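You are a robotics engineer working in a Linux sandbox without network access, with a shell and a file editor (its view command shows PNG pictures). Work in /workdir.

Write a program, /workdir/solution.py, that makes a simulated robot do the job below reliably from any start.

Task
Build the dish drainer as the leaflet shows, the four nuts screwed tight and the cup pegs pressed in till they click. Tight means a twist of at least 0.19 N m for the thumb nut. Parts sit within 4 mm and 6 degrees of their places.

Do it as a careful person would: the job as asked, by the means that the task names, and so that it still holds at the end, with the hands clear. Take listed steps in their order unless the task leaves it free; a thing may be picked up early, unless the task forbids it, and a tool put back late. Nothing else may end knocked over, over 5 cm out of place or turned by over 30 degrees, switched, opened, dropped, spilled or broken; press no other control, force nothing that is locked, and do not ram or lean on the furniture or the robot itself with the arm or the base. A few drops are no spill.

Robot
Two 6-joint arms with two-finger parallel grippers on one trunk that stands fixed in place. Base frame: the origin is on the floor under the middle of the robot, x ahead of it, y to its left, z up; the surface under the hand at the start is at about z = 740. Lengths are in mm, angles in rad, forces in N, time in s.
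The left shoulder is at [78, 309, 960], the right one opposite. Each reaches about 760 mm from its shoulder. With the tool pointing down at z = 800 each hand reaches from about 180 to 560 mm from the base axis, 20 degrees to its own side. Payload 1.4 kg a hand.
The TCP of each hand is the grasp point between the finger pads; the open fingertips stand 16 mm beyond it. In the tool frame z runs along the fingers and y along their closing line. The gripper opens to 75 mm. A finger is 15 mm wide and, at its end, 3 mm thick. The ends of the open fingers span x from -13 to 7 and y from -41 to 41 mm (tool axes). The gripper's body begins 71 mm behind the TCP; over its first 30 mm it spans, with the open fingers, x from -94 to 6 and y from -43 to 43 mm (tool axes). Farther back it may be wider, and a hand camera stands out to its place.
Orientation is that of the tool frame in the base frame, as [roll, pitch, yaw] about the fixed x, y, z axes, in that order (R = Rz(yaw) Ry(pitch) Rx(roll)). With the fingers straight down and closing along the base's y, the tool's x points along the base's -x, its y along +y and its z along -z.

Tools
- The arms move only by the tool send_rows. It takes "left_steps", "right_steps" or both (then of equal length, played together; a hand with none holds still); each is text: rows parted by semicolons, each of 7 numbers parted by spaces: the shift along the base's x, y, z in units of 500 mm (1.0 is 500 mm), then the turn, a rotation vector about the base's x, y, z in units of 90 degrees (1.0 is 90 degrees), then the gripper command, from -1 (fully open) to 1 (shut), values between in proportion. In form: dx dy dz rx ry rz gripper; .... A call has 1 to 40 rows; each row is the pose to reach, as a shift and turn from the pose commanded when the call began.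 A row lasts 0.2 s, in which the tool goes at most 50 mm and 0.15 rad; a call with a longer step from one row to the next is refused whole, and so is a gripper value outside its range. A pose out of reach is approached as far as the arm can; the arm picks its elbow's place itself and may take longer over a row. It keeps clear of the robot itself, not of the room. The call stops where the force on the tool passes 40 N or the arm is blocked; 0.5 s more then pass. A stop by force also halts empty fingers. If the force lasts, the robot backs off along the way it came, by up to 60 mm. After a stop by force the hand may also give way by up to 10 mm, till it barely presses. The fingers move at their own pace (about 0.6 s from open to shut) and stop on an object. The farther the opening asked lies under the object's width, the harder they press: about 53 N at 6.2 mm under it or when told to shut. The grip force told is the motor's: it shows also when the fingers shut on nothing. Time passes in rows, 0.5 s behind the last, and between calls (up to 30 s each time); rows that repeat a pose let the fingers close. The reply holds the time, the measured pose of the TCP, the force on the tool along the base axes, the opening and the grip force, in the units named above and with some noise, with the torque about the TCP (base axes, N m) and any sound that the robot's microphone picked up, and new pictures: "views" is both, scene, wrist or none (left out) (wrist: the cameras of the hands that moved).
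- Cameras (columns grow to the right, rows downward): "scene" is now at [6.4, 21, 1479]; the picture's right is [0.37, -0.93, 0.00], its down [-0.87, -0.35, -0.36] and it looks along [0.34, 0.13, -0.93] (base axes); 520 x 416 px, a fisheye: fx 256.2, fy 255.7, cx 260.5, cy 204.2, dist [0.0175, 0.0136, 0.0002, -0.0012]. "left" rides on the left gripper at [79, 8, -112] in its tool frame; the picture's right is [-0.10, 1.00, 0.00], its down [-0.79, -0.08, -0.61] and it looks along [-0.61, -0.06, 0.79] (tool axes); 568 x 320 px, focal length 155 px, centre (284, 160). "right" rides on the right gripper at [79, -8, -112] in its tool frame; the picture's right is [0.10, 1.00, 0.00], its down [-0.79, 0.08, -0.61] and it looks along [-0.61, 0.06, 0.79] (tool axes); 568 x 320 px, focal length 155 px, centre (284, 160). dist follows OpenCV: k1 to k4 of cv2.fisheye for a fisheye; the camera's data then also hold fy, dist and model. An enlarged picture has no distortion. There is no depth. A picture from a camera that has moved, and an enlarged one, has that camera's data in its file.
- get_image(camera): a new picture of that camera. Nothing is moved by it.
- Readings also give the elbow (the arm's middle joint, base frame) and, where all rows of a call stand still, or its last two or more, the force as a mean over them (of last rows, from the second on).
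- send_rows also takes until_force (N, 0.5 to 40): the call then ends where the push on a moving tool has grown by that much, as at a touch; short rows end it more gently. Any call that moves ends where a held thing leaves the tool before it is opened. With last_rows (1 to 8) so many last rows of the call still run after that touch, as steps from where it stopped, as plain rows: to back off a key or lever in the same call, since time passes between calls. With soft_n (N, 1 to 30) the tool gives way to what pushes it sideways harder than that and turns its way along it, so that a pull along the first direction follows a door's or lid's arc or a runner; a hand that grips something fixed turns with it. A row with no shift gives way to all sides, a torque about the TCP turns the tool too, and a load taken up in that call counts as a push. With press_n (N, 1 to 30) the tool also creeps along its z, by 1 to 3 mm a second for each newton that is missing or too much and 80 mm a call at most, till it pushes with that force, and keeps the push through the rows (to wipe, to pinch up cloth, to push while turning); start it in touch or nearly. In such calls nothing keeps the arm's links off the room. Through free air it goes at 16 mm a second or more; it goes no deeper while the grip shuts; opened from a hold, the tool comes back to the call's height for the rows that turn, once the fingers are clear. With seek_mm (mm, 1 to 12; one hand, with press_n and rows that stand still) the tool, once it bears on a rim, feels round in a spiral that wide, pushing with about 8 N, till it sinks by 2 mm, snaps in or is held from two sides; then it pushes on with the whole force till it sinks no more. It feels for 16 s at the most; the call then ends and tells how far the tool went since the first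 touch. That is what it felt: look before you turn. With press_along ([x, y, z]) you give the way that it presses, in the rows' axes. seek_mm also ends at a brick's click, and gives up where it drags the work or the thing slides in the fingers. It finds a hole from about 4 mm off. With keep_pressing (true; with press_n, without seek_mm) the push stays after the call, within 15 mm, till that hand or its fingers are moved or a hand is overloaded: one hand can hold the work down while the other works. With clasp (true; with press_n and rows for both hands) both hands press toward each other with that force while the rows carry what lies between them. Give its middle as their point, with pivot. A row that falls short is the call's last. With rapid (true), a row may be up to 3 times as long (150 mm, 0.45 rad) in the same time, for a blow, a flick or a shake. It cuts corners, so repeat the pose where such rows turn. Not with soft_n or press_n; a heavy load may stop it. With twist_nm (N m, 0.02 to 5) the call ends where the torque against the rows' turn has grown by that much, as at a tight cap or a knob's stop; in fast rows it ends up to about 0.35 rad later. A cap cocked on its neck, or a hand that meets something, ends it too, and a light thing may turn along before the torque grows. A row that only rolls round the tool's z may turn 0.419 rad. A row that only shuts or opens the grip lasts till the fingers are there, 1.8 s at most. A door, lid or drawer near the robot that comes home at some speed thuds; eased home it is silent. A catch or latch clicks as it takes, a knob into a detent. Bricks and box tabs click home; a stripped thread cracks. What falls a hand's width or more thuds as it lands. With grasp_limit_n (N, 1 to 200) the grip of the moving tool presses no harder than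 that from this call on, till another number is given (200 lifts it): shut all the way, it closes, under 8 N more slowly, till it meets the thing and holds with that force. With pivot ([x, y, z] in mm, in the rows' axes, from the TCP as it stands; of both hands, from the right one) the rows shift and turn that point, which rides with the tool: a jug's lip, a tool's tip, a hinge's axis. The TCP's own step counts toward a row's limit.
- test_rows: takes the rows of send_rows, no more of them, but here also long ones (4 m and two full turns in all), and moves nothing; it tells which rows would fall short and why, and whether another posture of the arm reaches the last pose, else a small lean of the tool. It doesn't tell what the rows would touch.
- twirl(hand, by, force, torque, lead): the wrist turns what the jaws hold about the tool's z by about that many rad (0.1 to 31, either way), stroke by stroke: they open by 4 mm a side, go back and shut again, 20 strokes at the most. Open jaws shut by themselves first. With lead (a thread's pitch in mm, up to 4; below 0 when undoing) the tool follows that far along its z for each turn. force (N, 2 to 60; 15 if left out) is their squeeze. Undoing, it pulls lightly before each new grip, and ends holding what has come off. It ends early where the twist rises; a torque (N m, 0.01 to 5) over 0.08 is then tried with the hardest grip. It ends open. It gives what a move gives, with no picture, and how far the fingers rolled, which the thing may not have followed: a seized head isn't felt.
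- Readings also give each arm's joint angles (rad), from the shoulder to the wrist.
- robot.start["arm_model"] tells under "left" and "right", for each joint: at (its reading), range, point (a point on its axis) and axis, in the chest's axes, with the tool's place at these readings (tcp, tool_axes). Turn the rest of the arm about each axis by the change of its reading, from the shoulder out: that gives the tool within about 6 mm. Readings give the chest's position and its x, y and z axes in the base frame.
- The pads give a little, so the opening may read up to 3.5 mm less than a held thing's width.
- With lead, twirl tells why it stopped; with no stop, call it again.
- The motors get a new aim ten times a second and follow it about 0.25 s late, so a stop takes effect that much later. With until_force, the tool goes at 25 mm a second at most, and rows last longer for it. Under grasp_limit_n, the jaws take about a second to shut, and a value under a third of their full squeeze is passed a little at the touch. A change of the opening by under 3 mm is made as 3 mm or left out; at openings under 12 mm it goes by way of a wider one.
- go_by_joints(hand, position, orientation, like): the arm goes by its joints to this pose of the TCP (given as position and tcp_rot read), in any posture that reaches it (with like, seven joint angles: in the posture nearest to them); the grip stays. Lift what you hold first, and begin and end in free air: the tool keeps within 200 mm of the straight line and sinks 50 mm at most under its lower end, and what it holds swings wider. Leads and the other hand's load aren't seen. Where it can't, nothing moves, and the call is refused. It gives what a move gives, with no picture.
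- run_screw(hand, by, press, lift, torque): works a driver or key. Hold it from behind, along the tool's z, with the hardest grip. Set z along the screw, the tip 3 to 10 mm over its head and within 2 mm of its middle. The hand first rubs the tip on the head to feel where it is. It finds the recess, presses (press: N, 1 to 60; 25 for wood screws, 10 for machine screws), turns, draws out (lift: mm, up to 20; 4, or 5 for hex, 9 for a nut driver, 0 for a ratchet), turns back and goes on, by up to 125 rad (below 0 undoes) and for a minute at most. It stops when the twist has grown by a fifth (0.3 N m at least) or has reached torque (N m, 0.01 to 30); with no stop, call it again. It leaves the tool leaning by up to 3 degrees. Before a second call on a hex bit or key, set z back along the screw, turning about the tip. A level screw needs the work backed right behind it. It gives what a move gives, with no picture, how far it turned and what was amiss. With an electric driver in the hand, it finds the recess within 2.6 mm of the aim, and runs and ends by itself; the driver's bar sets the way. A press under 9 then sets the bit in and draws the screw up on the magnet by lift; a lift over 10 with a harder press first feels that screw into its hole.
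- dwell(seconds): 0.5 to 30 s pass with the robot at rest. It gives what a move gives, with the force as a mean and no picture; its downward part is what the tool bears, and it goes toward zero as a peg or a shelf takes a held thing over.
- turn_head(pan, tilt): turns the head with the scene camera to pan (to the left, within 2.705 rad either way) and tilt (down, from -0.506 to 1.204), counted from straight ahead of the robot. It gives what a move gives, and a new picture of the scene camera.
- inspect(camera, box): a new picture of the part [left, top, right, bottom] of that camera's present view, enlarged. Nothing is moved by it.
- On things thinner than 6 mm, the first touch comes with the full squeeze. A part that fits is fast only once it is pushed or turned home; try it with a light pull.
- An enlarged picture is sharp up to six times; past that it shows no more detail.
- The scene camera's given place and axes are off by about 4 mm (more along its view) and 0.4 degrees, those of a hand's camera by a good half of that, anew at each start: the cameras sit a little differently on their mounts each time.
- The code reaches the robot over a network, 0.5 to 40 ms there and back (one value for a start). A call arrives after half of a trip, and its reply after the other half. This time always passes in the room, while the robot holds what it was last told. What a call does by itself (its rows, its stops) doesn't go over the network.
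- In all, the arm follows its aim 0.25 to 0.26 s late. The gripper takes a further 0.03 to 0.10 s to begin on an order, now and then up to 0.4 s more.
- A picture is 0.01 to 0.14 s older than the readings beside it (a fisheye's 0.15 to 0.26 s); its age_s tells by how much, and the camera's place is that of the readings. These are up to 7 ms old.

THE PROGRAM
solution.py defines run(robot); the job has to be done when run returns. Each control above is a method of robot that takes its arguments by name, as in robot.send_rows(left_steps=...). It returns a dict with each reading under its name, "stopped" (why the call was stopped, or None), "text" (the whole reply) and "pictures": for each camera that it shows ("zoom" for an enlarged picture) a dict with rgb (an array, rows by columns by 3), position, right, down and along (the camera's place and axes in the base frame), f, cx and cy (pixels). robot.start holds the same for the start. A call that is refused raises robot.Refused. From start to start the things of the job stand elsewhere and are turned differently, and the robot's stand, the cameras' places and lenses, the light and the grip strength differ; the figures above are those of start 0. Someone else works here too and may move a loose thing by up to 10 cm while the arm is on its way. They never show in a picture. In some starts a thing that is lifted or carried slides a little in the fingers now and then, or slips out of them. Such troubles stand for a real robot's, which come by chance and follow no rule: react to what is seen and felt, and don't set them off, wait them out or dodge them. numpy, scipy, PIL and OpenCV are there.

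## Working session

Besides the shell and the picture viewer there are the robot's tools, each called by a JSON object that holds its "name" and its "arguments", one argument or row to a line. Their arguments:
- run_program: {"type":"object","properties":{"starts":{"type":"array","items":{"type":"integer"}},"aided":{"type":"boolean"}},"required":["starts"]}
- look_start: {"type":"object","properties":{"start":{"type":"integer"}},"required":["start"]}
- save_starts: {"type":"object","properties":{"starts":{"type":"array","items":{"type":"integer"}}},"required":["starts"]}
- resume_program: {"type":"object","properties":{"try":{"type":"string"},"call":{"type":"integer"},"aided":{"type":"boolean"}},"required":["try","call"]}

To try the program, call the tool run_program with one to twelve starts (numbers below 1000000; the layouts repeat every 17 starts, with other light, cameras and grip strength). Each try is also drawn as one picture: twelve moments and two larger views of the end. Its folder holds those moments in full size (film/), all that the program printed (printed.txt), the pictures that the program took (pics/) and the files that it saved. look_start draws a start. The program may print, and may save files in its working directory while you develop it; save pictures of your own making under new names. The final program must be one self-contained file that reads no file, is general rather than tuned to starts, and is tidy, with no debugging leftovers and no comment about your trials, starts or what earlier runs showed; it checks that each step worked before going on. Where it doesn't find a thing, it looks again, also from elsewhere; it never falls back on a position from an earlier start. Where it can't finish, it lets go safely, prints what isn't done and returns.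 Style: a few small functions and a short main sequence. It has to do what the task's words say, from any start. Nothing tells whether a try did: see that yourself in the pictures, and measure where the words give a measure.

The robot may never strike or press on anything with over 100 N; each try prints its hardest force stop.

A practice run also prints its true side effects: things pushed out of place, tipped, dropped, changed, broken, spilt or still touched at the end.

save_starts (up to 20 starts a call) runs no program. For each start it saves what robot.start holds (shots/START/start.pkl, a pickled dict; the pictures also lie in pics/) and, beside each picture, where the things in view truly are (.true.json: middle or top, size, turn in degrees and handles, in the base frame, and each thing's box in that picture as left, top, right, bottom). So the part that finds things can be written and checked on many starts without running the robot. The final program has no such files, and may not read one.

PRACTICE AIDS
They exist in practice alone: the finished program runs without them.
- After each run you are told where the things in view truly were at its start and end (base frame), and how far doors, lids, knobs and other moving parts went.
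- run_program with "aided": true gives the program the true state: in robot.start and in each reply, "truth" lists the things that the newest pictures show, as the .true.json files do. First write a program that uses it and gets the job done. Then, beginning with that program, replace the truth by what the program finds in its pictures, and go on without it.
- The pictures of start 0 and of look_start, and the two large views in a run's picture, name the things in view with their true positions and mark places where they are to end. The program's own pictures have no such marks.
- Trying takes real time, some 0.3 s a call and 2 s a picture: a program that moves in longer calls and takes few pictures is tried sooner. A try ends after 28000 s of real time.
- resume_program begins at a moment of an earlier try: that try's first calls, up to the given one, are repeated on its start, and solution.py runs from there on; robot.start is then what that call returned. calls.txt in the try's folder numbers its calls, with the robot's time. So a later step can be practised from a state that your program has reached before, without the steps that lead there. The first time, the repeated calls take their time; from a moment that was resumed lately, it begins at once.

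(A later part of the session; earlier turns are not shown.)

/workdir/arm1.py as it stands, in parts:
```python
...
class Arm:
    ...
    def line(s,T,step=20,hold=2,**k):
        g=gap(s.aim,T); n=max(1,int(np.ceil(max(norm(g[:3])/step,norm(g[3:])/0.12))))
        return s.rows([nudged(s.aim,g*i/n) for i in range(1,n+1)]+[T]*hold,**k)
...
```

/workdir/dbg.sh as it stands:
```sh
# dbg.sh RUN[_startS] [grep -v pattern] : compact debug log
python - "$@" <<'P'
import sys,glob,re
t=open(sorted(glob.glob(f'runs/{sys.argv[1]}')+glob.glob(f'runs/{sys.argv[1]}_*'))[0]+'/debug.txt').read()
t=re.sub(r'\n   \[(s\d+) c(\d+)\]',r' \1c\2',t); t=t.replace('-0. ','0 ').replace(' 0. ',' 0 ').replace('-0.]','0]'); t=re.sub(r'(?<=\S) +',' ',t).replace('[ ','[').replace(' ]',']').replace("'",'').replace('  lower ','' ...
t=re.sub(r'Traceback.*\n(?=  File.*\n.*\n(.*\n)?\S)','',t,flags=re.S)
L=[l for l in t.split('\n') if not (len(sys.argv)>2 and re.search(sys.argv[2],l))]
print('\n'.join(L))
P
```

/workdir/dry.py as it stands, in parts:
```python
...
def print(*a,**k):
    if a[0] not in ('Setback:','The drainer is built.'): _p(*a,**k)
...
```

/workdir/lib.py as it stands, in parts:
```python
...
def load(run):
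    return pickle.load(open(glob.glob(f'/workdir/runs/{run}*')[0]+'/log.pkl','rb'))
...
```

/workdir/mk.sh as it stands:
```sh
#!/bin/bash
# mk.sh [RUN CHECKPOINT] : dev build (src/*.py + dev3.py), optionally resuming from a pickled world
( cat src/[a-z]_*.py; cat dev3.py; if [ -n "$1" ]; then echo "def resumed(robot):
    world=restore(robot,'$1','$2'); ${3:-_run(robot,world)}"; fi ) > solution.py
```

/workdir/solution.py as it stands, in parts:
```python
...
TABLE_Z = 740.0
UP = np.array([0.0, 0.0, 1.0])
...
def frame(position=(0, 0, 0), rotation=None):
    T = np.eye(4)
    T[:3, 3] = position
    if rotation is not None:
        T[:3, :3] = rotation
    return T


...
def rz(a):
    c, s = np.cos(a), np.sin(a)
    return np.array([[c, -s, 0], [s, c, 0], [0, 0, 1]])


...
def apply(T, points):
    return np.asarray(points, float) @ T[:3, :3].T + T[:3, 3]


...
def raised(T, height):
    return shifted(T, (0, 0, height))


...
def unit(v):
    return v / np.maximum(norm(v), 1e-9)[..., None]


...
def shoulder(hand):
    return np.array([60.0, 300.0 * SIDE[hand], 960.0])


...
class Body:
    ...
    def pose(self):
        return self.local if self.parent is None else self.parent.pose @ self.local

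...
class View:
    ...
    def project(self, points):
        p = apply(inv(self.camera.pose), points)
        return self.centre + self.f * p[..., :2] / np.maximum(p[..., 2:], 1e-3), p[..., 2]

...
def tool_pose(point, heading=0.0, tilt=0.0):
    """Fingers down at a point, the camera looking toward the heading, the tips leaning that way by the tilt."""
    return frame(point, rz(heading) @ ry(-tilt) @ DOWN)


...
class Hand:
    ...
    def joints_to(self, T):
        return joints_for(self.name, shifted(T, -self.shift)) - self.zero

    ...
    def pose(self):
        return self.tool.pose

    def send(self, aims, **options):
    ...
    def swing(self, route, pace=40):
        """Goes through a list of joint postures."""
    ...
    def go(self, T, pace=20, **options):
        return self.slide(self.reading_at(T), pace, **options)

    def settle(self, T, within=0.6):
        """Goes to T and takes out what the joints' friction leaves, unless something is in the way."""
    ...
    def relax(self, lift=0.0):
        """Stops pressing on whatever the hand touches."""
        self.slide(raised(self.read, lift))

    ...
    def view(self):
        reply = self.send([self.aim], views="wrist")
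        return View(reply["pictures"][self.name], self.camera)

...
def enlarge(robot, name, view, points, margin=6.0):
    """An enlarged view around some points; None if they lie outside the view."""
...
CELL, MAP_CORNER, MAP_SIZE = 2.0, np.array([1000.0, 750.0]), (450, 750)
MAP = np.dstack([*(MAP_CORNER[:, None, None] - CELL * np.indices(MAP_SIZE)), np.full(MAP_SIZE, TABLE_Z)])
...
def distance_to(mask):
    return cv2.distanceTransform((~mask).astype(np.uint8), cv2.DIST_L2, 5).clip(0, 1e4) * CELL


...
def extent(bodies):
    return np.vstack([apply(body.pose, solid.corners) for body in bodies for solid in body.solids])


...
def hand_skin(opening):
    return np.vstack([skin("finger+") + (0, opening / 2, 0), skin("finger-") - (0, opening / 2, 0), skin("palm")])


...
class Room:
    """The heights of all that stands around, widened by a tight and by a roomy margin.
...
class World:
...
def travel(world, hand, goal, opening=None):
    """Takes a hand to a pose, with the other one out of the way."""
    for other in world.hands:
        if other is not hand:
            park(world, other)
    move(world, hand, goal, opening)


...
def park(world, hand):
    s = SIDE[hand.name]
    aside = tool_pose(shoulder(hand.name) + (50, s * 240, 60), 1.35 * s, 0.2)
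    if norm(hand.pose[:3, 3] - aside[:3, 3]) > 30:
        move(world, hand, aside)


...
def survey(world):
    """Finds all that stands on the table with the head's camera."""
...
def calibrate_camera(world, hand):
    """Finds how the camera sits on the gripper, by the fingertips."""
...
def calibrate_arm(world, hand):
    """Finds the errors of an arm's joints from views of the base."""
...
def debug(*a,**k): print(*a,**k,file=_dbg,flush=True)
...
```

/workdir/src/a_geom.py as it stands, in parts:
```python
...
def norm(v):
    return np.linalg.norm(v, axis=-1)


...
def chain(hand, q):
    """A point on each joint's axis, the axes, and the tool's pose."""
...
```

{"name": "run_program", "arguments": {
  "starts": [1,2,4,5,10,13],
  "aided": true
}}

```text
start 1: the program ran to its end; ended at 187 s after 142 calls; force stops 0; side effects: drainer hoop holder tipped; drainer hoop holder on the floor; drainer hoop on the floor; drainer hoop on the floor; drainer hoop on the floor; drainer hoop on the floor; picture: runs/047_start1/film.png
truly, at the start (base frame, mm): drainer base middle [505.0, -83.0, 761.0], turned -91.0 degrees; drainer rail middle [454.0, 111.0, 750.0], turned 2.0 degrees; drainer rail middle [445.0, 158.0, 750.0], turned 0.0 degrees; tall hoop middle [542.0, -337.0, 806.0], turned -3.0 degrees; tall hoop middle [500.0, -335.0, 806.0], turned -3.0 degrees; tall hoop middle [458.0, -333.0, 806.0], turned -3.0 degrees; low hoop middle [416.0, -330.0, 788.0], turned -3.0 degrees; low hoop middle [374.0, -328.0, 788.0], turned -3.0 degrees; low hoop middle [332.0, -326.0, 788.0], turned -3.0 degrees; cutlery pot middle [610.0, -414.0, 780.0], turned 2.0 degrees; pot divider middle [435.0, -479.0, 790.0], turned 97.0 degrees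; thumb nut middle [341.0, -33.0, 747.0], turned 12.0 degrees; thumb nut middle [289.0, -200.0, 747.0], turned -22.0 degrees; thumb nut middle [274.0, -335.0, 747.0], turned 119.0 degrees; thumb nut middle [311.0, -481.0, 747.0], turned 58.0 degrees; cup peg middle [392.0, 230.0, 795.0], turned -52.0 degrees
truly, at the end (base frame, mm): drainer base middle [505.0, -83.0, 761.0], turned -91.0 degrees; drainer rail middle [454.0, 111.0, 750.0], turned 2.0 degrees; drainer rail middle [445.0, 158.0, 750.0], turned 0.0 degrees; tall hoop middle [216.0, -889.0, 59.0], turned -43.0 degrees; tall hoop middle [97.0, -965.0, 5.0], turned 103.0 degrees; tall hoop middle [-34.0, -1076.0, 5.0], turned -32.0 degrees; low hoop middle [194.0, -817.0, 5.0], turned -59.0 degrees; low hoop middle [82.0, -752.0, 6.0], turned 83.0 degrees; low hoop middle [43.0, -781.0, 10.0], turned 60.0 degrees; cutlery pot middle [610.0, -414.0, 780.0], turned 2.0 degrees; pot divider middle [454.0, -411.0, 15.0], turned -66.0 degrees; thumb nut middle [341.0, -33.0, 747.0], turned 12.0 degrees; thumb nut middle [289.0, -200.0, 747.0], turned -22.0 degrees; thumb nut middle [273.0, -335.0, 747.0], turned 119.0 degrees; thumb nut middle [311.0, -481.0, 747.0], turned 58.0 degrees; cup peg middle [392.0, 230.0, 795.0], turned -52.0 degrees
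real time 91

start 2: the program ran to its end; ended at 171 s after 138 calls; force stops 0; side effects: drainer hoop holder on the floor; drainer hoop on the floor; drainer hoop on the floor; drainer hoop on the floor; drainer hoop on the floor; drainer hoop on the floor; picture: runs/047_start2/film.png
truly, at the start (base frame, mm): drainer base middle [552.0, 50.0, 761.0], turned -92.0 degrees; drainer rail middle [482.0, 238.0, 750.0], turned 0.0 degrees; drainer rail middle [561.0, 310.0, 750.0], turned 4.0 degrees; tall hoop middle [590.0, -221.0, 806.0], turned -2.0 degrees; tall hoop middle [548.0, -220.0, 806.0], turned -2.0 degrees; tall hoop middle [506.0, -219.0, 806.0], turned -2.0 degrees; low hoop middle [464.0, -217.0, 788.0], turned -2.0 degrees; low hoop middle [422.0, -216.0, 788.0], turned -2.0 degrees; low hoop middle [380.0, -215.0, 788.0], turned -2.0 degrees; cutlery pot middle [541.0, -378.0, 780.0], turned -54.0 degrees; pot divider middle [350.0, -358.0, 790.0], turned 76.0 degrees; thumb nut middle [416.0, 391.0, 747.0], turned -15.0 degrees; thumb nut middle [391.0, 126.0, 747.0], turned -94.0 degrees; thumb nut middle [333.0, -98.0, 747.0], turned 57.0 degrees; thumb nut middle [321.0, -275.0, 747.0], turned -46.0 degrees; cup peg middle [488.0, 409.0, 795.0], turned -97.0 degrees
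truly, at the end (base frame, mm): drainer base middle [552.0, 50.0, 761.0], turned -92.0 degrees; drainer rail middle [482.0, 238.0, 750.0], turned 0.0 degrees; drainer rail middle [561.0, 310.0, 750.0], turned 4.0 degrees; tall hoop middle [53.0, -790.0, 66.0], turned -150.0 degrees; tall hoop middle [88.0, -769.0, 66.0], turned -150.0 degrees; tall hoop middle [125.0, -747.0, 66.0], turned -150.0 degrees; low hoop middle [160.0, -727.0, 49.0], turned -150.0 degrees; low hoop middle [197.0, -705.0, 48.0], turned -149.0 degrees; low hoop middle [232.0, -685.0, 49.0], turned -150.0 degrees; cutlery pot middle [542.0, -404.0, 780.0], turned -41.0 degrees; pot divider middle [74.0, -549.0, 15.0], turned -166.0 degrees; thumb nut middle [416.0, 391.0, 747.0], turned -15.0 degrees; thumb nut middle [391.0, 126.0, 747.0], turned -94.0 degrees; thumb nut middle [333.0, -98.0, 747.0], turned 57.0 degrees; thumb nut middle [321.0, -275.0, 747.0], turned -46.0 degrees; cup peg middle [488.0, 409.0, 795.0], turned -97.0 degrees
real time 83

start 4: the program ran to its end; ended at 174 s after 142 calls; force stops 0; side effects: drainer hoop holder on the floor; drainer hoop on the floor; drainer hoop on the floor; drainer hoop on the floor; drainer hoop on the floor; drainer hoop on the floor; picture: runs/047_start4/film.png
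truly, at the start (base frame, mm): drainer base middle [530.0, 57.0, 761.0], turned -83.0 degrees; drainer rail middle [457.0, 253.0, 750.0], turned 1.0 degrees; drainer rail middle [447.0, 299.0, 750.0], turned 0.0 degrees; tall hoop middle [532.0, -188.0, 806.0], turned -2.0 degrees; tall hoop middle [490.0, -187.0, 806.0], turned -2.0 degrees; tall hoop middle [448.0, -185.0, 806.0], turned -2.0 degrees; low hoop middle [406.0, -183.0, 788.0], turned -2.0 degrees; low hoop middle [364.0, -182.0, 788.0], turned -2.0 degrees; low hoop middle [322.0, -180.0, 788.0], turned -2.0 degrees; cutlery pot middle [495.0, -355.0, 780.0], turned 41.0 degrees; pot divider middle [374.0, -371.0, 790.0], turned -137.0 degrees; thumb nut middle [259.0, 305.0, 747.0], turned -92.0 degrees; thumb nut middle [275.0, 41.0, 747.0], turned 164.0 degrees; thumb nut middle [364.0, 155.0, 747.0], turned -48.0 degrees; thumb nut middle [332.0, 67.0, 747.0], turned -55.0 degrees; cup peg middle [355.0, 377.0, 795.0], turned -59.0 degrees
truly, at the end (base frame, mm): drainer base middle [530.0, 57.0, 761.0], turned -83.0 degrees; drainer rail middle [457.0, 253.0, 750.0], turned 1.0 degrees; drainer rail middle [447.0, 299.0, 750.0], turned 0.0 degrees; tall hoop middle [233.0, -620.0, 66.0], turned -142.0 degrees; tall hoop middle [267.0, -595.0, 66.0], turned -142.0 degrees; tall hoop middle [407.0, -292.0, 5.0], turned -133.0 degrees; low hoop middle [160.0, -819.0, 5.0], turned 155.0 degrees; low hoop middle [-181.0, -573.0, 5.0], turned -149.0 degrees; low hoop middle [131.0, -1157.0, 5.0], turned -144.0 degrees; cutlery pot middle [503.0, -373.0, 780.0], turned 63.0 degrees; pot divider middle [26.0, -513.0, 15.0], turned 139.0 degrees; thumb nut middle [259.0, 305.0, 747.0], turned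 -92.0 degrees; thumb nut middle [275.0, 41.0, 747.0], turned 164.0 degrees; thumb nut middle [364.0, 155.0, 747.0], turned -48.0 degrees; thumb nut middle [332.0, 67.0, 747.0], turned -55.0 degrees; cup peg middle [355.0, 377.0, 795.0], turned -59.0 degrees
real time 81

start 5: the program ran to its end; ended at 218 s after 158 calls; force stops 0; side effects: drainer hoop holder on the floor; drainer hoop on the floor; drainer hoop on the floor; drainer hoop on the floor; drainer hoop on the floor; drainer hoop on the floor; picture: runs/047_start5/film.png
truly, at the start (base frame, mm): drainer base middle [529.0, 60.0, 761.0], turned -89.0 degrees; drainer rail middle [492.0, 257.0, 750.0], turned -1.0 degrees; drainer rail middle [665.0, 315.0, 750.0], turned 173.0 degrees; tall hoop middle [585.0, -195.0, 806.0], turned 0.0 degrees; tall hoop middle [543.0, -195.0, 806.0], turned 0.0 degrees; tall hoop middle [501.0, -195.0, 806.0], turned 0.0 degrees; low hoop middle [459.0, -195.0, 788.0], turned 0.0 degrees; low hoop middle [417.0, -195.0, 788.0], turned 0.0 degrees; low hoop middle [375.0, -195.0, 788.0], turned 0.0 degrees; cutlery pot middle [503.0, -333.0, 780.0], turned 152.0 degrees; pot divider middle [393.0, -315.0, 790.0], turned 2.0 degrees; thumb nut middle [321.0, 359.0, 747.0], turned 48.0 degrees; thumb nut middle [312.0, 275.0, 747.0], turned -56.0 degrees; thumb nut middle [433.0, 320.0, 747.0], turned 151.0 degrees; thumb nut middle [352.0, -38.0, 747.0], turned 136.0 degrees; cup peg middle [437.0, 437.0, 795.0], turned -93.0 degrees
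truly, at the end (base frame, mm): drainer base middle [529.0, 60.0, 761.0], turned -89.0 degrees; drainer rail middle [492.0, 257.0, 750.0], turned -1.0 degrees; drainer rail middle [665.0, 315.0, 750.0], turned 173.0 degrees; tall hoop middle [30.0, -772.0, 66.0], turned -159.0 degrees; tall hoop middle [67.0, -758.0, 66.0], turned -159.0 degrees; tall hoop middle [108.0, -743.0, 66.0], turned -159.0 degrees; low hoop middle [147.0, -728.0, 48.0], turned -159.0 degrees; low hoop middle [185.0, -713.0, 48.0], turned -159.0 degrees; low hoop middle [-217.0, -564.0, 5.0], turned 20.0 degrees; cutlery pot middle [488.0, -414.0, 780.0], turned -166.0 degrees; pot divider middle [-21.0, -450.0, 15.0], turned -72.0 degrees; thumb nut middle [321.0, 359.0, 747.0], turned 48.0 degrees; thumb nut middle [312.0, 275.0, 747.0], turned -56.0 degrees; thumb nut middle [433.0, 320.0, 747.0], turned 151.0 degrees; thumb nut middle [352.0, -38.0, 747.0], turned 136.0 degrees; cup peg middle [437.0, 437.0, 795.0], turned -93.0 degrees
real time 98

start 10: the program ran to its end; ended at 168 s after 137 calls; force stops 0; side effects: drainer hoop holder tipped; drainer hoop holder on the floor; drainer hoop on the floor; drainer hoop on the floor; drainer hoop on the floor; drainer hoop on the floor; picture: runs/047_start10/film.png
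truly, at the start (base frame, mm): drainer base middle [535.0, -16.0, 761.0], turned -87.0 degrees; drainer rail middle [535.0, 175.0, 750.0], turned 176.0 degrees; drainer rail middle [479.0, 238.0, 750.0], turned 5.0 degrees; tall hoop middle [533.0, -268.0, 806.0], turned 0.0 degrees; tall hoop middle [491.0, -268.0, 806.0], turned 0.0 degrees; tall hoop middle [449.0, -268.0, 806.0], turned 0.0 degrees; low hoop middle [407.0, -269.0, 788.0], turned 0.0 degrees; low hoop middle [365.0, -269.0, 788.0], turned 0.0 degrees; low hoop middle [323.0, -269.0, 788.0], turned 0.0 degrees; cutlery pot middle [758.0, -314.0, 780.0], turned 88.0 degrees; pot divider middle [374.0, -401.0, 790.0], turned -129.0 degrees; thumb nut middle [353.0, 27.0, 747.0], turned -125.0 degrees; thumb nut middle [333.0, -110.0, 747.0], turned -50.0 degrees; thumb nut middle [354.0, 167.0, 747.0], turned -27.0 degrees; cup peg middle [342.0, 369.0, 795.0], turned -108.0 degrees; cup peg middle [395.0, 352.0, 795.0], turned -108.0 degrees
truly, at the end (base frame, mm): drainer base middle [535.0, -16.0, 761.0], turned -87.0 degrees; drainer rail middle [535.0, 175.0, 750.0], turned 176.0 degrees; drainer rail middle [479.0, 238.0, 750.0], turned 5.0 degrees; tall hoop middle [101.0, -652.0, 56.0], turned -43.0 degrees; tall hoop middle [75.0, -629.0, 56.0], turned -38.0 degrees; tall hoop middle [36.0, -598.0, 53.0], turned -43.0 degrees; low hoop middle [15.0, -560.0, 54.0], turned -43.0 degrees; low hoop middle [-14.0, -530.0, 54.0], turned -41.0 degrees; low hoop middle [-47.0, -503.0, 54.0], turned -43.0 degrees; cutlery pot middle [758.0, -314.0, 780.0], turned 88.0 degrees; pot divider middle [121.0, -660.0, 15.0], turned 41.0 degrees; thumb nut middle [353.0, 27.0, 747.0], turned -125.0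 degrees; thumb nut middle [333.0, -110.0, 747.0], turned -50.0 degrees; thumb nut middle [354.0, 167.0, 747.0], turned -27.0 degrees; thumb nut middle [635.0, -208.0, 747.0], turned -42.0 degrees; cup peg middle [342.0, 369.0, 795.0], turned -108.0 degrees
real time 87

start 13: the program ran to its end; ended at 228 s after 157 calls; force stops 0; side effects: drainer hoop on the floor; drainer hoop on the floor; drainer divider is still touched; picture: runs/047_start13/film.png
truly, at the start (base frame, mm): drainer base middle [441.0, 44.0, 761.0], turned -90.0 degrees; drainer rail middle [377.0, 247.0, 750.0], turned -1.0 degrees; drainer rail middle [339.0, 314.0, 750.0], turned -3.0 degrees; tall hoop middle [537.0, -197.0, 806.0], turned -3.0 degrees; tall hoop middle [495.0, -195.0, 806.0], turned -3.0 degrees; tall hoop middle [453.0, -193.0, 806.0], turned -3.0 degrees; low hoop middle [411.0, -191.0, 788.0], turned -3.0 degrees; low hoop middle [369.0, -190.0, 788.0], turned -3.0 degrees; low hoop middle [327.0, -188.0, 788.0], turned -3.0 degrees; cutlery pot middle [583.0, -338.0, 780.0], turned 149.0 degrees; pot divider middle [303.0, -333.0, 790.0], turned -114.0 degrees; thumb nut middle [316.0, 419.0, 747.0], turned 18.0 degrees; thumb nut middle [240.0, -199.0, 747.0], turned 89.0 degrees; thumb nut middle [207.0, -314.0, 747.0], turned 49.0 degrees; thumb nut middle [228.0, -122.0, 747.0], turned -130.0 degrees; cup peg middle [415.0, 404.0, 795.0], turned -95.0 degrees
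truly, at the end (base frame, mm): drainer base middle [441.0, 44.0, 761.0], turned -90.0 degrees; drainer rail middle [377.0, 247.0, 750.0], turned -1.0 degrees; drainer rail middle [339.0, 314.0, 750.0], turned -3.0 degrees; tall hoop middle [267.0, -504.0, 809.0], turned -87.0 degrees; tall hoop middle [265.0, -464.0, 818.0], turned -87.0 degrees; tall hoop middle [263.0, -423.0, 828.0], turned -87.0 degrees; low hoop middle [261.0, -378.0, 821.0], turned -87.0 degrees; low hoop middle [484.0, -1084.0, 5.0], turned 54.0 degrees; low hoop middle [-219.0, -229.0, 5.0], turned 44.0 degrees; cutlery pot middle [583.0, -338.0, 780.0], turned 149.0 degrees; pot divider middle [203.0, -350.0, 778.0], turned -61.0 degrees; thumb nut middle [316.0, 419.0, 747.0], turned 18.0 degrees; thumb nut middle [240.0, -199.0, 747.0], turned 89.0 degrees; thumb nut middle [207.0, -314.0, 747.0], turned 49.0 degrees; thumb nut middle [228.0, -122.0, 747.0], turned -130.0 degrees; cup peg middle [415.0, 404.0, 795.0], turned -95.0 degrees
real time 104
```

```bash
cd /workdir && grep RESULT runs/047*/debug.txt | sed -E 's/runs.047_start([0-9]+).debug.txt:RESULT (...).? hoop depth (.*)/\3 s\1 \2/; s/ lean 20//; s/array//' | sort -k1,1n -k3,3n | cut -c1-150
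```

```text
7 N 8 FAILED the hoop holder is not where it was s1 low
7 N 8 FAILED the hoop holder is not where it was s10 low
7 N 8 FAILED the hoop holder is not where it was s13 low
7 N 8 FAILED the hoop holder is not where it was s2 low
7 N 8 FAILED the hoop holder is not where it was s4 low
7 N 8 FAILED the hoop holder is not where it was s5 tal
7 N 20 FAILED the hoop holder is not where it was s1 low
7 N 20 FAILED the hoop holder is not where it was s10 low
7 N 20 FAILED the hoop holder is not where it was s13 tal
7 N 20 FAILED the hoop holder is not where it was s2 low
7 N 20 FAILED the hoop holder is not where it was s4 low
7 N 20 open 15.1 11.5 11.1 F -2.0 [-4.4  0.2 35.9] (20, ([-2.1,  5. ,  2.2])) s5 low
7 N 200 FAILED the hoop holder is not where it was s1 tal
7 N 200 FAILED the hoop holder is not where it was s10 tal
7 N 200 FAILED the hoop holder is not where it was s13 tal
7 N 200 FAILED the hoop holder is not where it was s2 tal
7 N 200 FAILED the hoop holder is not where it was s4 tal
7 N 200 open 14.5 13.9 13.9 F -10.7 [-20.4   0.7  25.6] (1, ([8.9, 6.2, 2.4])) s5 low
16 N 8 FAILED the hoop holder is not where it was s1 tal
16 N 8 FAILED the hoop holder is not where it was s10 tal
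16 N 8 FAILED the hoop holder is not where it was s13 tal
16 N 8 FAILED the hoop holder is not where it was s2 tal
16 N 8 FAILED the hoop holder is not where it was s4 tal
16 N 8 FAILED the hoop holder is not where it was s5 low
16 N 20 FAILED the hoop holder is not where it was s1 tal
16 N 20 FAILED the hoop holder is not where it was s10 tal
16 N 20 FAILED the hoop holder is not where it was s2 tal
16 N 20 FAILED the hoop holder is not where it was s4 tal
16 N 20 FAILED the hoop holder is not where it was s5 tal
16 N 20 open 14.5 11.5 11.3 F -1.3 [-1.4  0.1 37.9] (20, ([-5. ,  2.7, -1.6])) s13 low
16 N 200 FAILED the hoop holder is not where it was s5 tal
16 N 200 open 14.2 13.9 13.9 F -11.0 [-24.6   1.6  26.5] (3, ([3.4, 0.2, 1.7])) s1 low
16 N 200 open 14.2 14.2 14.2 F -9.0 [-21.8  -1.7  27.7] (3, ([12.1,  1.5,  1.7])) s10 low
16 N 200 open 14.2 14.4 14.4 F -9.4 [-16.5  -1.4  29.2] (4, ([14.1,  2.4,  1.5])) s4 low
16 N 200 open 14.3 12.9 12.9 F -9.4 [-15.9  -2.2  29.4] (5, ([2.1, 1.3, 3.1])) s13 low
16 N 200 open 14.3 13.9 13.9 F -11.3 [-21.2  -1.9  26.3] (3, ([8.5, 4.4, 2.3])) s2 low
```

```bash
cd /workdir; python - <<'E'
import pickle,glob,numpy as np,collections
np.set_printoptions(precision=1,suppress=True,linewidth=200)
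exec(open('src/a_geom.py').read())
S=collections.defaultdict(list)
for f in sorted(glob.glob('runs/04[13]*/jlog.pkl')):
    for c,n,fn,st,qa,q,F,T,o,h in pickle.load(open(f,'rb')):
        if h and 'take' in st and 'go' in st and o>8: S[h].append([norm(chain(n,qa)[2][:3,3]-chain(n,q)[2][:3,3]),F[2]])
for k,v in S.items(): v=np.array(v); print(k,len(v),np.sort(v[:,0])[-6:],np.sort(v[:,1])[:6])
E
ls runs/043_start44/film | head -20
```

```text
nut 111 [ 2.5  2.8  2.9  3.2  8.1 19.2] [-3.8 -3.3 -3.1 -3.  -2.9 -2.9]
rail 45 [3.9 3.9 4.9 5.1 7.8 8.3] [-4.4 -3.8 -3.4 -3.2 -3.2 -3.2]
tall hoop 28 [ 4.2  4.5  7.6  8.8  8.8 20.3] [-8.7 -5.2 -4.5 -3.2 -3.  -2.7]
low hoop 17 [1.7 2.  2.  2.4 3.4 3.9] [-3.2 -3.2 -2.7 -2.7 -2.6 -2.4]
peg 15 [2.1 2.1 2.2 2.2 2.3 2.4] [-2.6 -2.1 -2.1 -1.9 -1.6 -1.6]
pot 7 [0.8 1.1 1.7 2.  2.3 3.9] [-4.2 -2.9 -2.8 -2.  -1.9 -1.6]
divider 7 [1.5 1.9 1.9 2.2 2.5 3.1] [-2.7 -2.1 -2.1 -1.7 -1.5 -1.2]
00_0s.png
01_56s.png
02_129s.png
03_200s.png
04_325s.png
05_493s.png
06_775s.png
07_966s.png
08_1195s.png
09_1473s.png
10_1752s.png
11_1826s.png
```

```bash
cd /workdir && cat > exp32.py <<'E'
def resumed(robot):
    world=World(robot); survey(world); hand=world.hands[0]; calibrate_camera(world,hand); calibrate_arm(world,hand)
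    room=Room(world); space=distance_to((room.heights>TABLE_Z)|~world.table)*(MAP[...,1]>-150)*(MAP[...,0]>300)*(MAP[...,0]<500)
    p=MAP[np.unravel_index(space.argmax(),MAP_SIZE)]; debug('spot',p,space.max())
    d=unit((p-shoulder('left'))*(1,1,0)); h=np.arctan2(d[1],d[0])
    for deg in (0,30,38,46,54,62):
        t=np.radians(deg); T=tool_pose(p+d*50*np.sin(t)+ (35+70*max(np.sin(t)-.4,0))*UP,h,t)
        try:
            travel(world,hand,raised(T,20),38); hand.settle(T); f0=hand.force[2]
            for k in range(25):
                hand.send([raised(hand.aim,-3)]); debug('%.0f/%.0f'%(hand.pose[2,3]-TABLE_Z,hand.force[2]-f0),end=' ')
                if hand.force[2]-f0>10: break
            z=apply(hand.pose,hand_skin(38))[:,2]-TABLE_Z
            debug('\nTILT',deg,'tcp',hand.pose[2,3]-TABLE_Z,'model low',z.min(),hand_skin(38)[z.argmin()],np.degrees(np.arccos(-hand.pose[2,2])))
            hand.relax(); hand.go(raised(hand.pose,50))
        except Trouble as e: debug(deg,e)
    travel(world,hand,frame((420,60,1050),np.array([[1,0,0],[0,0,-1],[0,1,0.]])@rz(0)) if 0 else tool_pose((420,100,960),0.3,0.0),38)
    park(world,world.hands[1]); r=world.hands[1]
    r.swing([r.joints_to(tool_pose((330,-200,1000),1.2,0.9))]); v=r.view()
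    im=v.rgb.copy(); z=enlarge(robot,'right',v,extent(hand.bodies[1:]),10); im=z.rgb.copy()
    for b in hand.bodies:
        for s in b.solids:
            for e in s.ends: a,c=z.project(apply(b.pose,e))[0].astype(int); cv2.line(im,tuple(map(int,a)),tuple(map(int,c)),(255,0,255),1)
    cv2.imwrite('side.png',np.hstack([z.rgb,im])[...,::-1])
E
./mk.sh && cat exp32.py >> solution.py && python -c "import ast;ast.parse(open('solution.py').read())"
```

```text
(no output)
```

{"name": "run_program", "arguments": {
  "starts": [14],
  "aided": true
}}

```text
start 14: the program ran to its end; ended at 80 s after 79 calls; force stops 0; side effects: none; picture: runs/048_start14/film.png
truly, at the start (base frame, mm): drainer base middle [575.0, -52.0, 761.0], turned -88.0 degrees; drainer rail middle [504.0, 158.0, 750.0], turned 2.0 degrees; drainer rail middle [543.0, 215.0, 750.0], turned 4.0 degrees; tall hoop middle [581.0, -304.0, 806.0], turned -3.0 degrees; tall hoop middle [539.0, -302.0, 806.0], turned -3.0 degrees; tall hoop middle [497.0, -300.0, 806.0], turned -3.0 degrees; low hoop middle [455.0, -299.0, 788.0], turned -3.0 degrees; low hoop middle [413.0, -297.0, 788.0], turned -3.0 degrees; low hoop middle [371.0, -295.0, 788.0], turned -3.0 degrees; cutlery pot middle [681.0, -292.0, 780.0], turned 131.0 degrees; pot divider middle [771.0, -394.0, 790.0], turned -58.0 degrees; thumb nut middle [733.0, 93.0, 747.0], turned 83.0 degrees; thumb nut middle [419.0, 30.0, 747.0], turned -83.0 degrees; thumb nut middle [408.0, 86.0, 747.0], turned 119.0 degrees; thumb nut middle [362.0, -4.0, 747.0], turned -81.0 degrees; cup peg middle [391.0, 292.0, 795.0], turned -73.0 degrees
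truly, at the end (base frame, mm): drainer base middle [575.0, -52.0, 761.0], turned -88.0 degrees; drainer rail middle [504.0, 158.0, 750.0], turned 2.0 degrees; drainer rail middle [543.0, 215.0, 750.0], turned 4.0 degrees; tall hoop middle [581.0, -304.0, 806.0], turned -3.0 degrees; tall hoop middle [539.0, -302.0, 806.0], turned -3.0 degrees; tall hoop middle [497.0, -300.0, 806.0], turned -3.0 degrees; low hoop middle [455.0, -299.0, 788.0], turned -3.0 degrees; low hoop middle [413.0, -297.0, 788.0], turned -3.0 degrees; low hoop middle [371.0, -295.0, 788.0], turned -3.0 degrees; cutlery pot middle [681.0, -292.0, 780.0], turned 131.0 degrees; pot divider middle [771.0, -394.0, 790.0], turned -58.0 degrees; thumb nut middle [419.0, 30.0, 747.0], turned -83.0 degrees; thumb nut middle [408.0, 86.0, 747.0], turned 119.0 degrees; thumb nut middle [362.0, -4.0, 747.0], turned -81.0 degrees; cup peg middle [391.0, 292.0, 795.0], turned -73.0 degrees; cup peg middle [443.0, 308.0, 795.0], turned -73.0 degrees
^^^^^^^^^^^^^^^^^^^
  File "solution.py", line 1183, in move
    stops = plan_route(Room(world), hand, goal, max(hand.opening, opening or 0))
  File "solution.py", line 1131, in plan_route
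    leg = np.linspace(*stops[path[-2:]], int(length[path[-2], path[-1]] / 16))[1:-1]
                                         ~~~^^^^^^^^^^^^^^^^^^^^^^^^^^^^^^^^^
ValueError: cannot convert float NaN to integer

real time 38
```

```bash
cd /workdir && bash dbg.sh 048 'share|^find|zero|camera' | cut -c1-220; python -c "
import cv2,numpy as np; im=cv2.imread('runs/048_start14/side.png'); cv2.imwrite('v/a.png',(255*(im/255.)**.6).astype(np.uint8))"
```

```text
spot [410. -148. 740.] 60.787598
  File "solution.py", line 1131, in plan_route
    leg = np.linspace(*stops[path[-2:]], int(length[path[-2], path[-1]] / 16))[1:-1]
                                         ~~~^^^^^^^^^^^^^^^^^^^^^^^^^^^^^^^^^
ValueError: cannot convert float NaN to integer

VERDICT 0 of 17: 
[ WARN:0@0.007] global loadsave.cpp:275 findDecoder imread_('runs/048_start14/side.png'): can't open/read file: check file path/integrity
Traceback (most recent call last):
  File "<string>", line 2, in <module>
    import cv2,numpy as np; im=cv2.imread('runs/048_start14/side.png'); cv2.imwrite('v/a.png',(255*(im/255.)**.6).astype(np.uint8))
                                                                                                    ~~^~~~~
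TypeError: unsupported operand type(s) for /: 'NoneType' and 'float'
```

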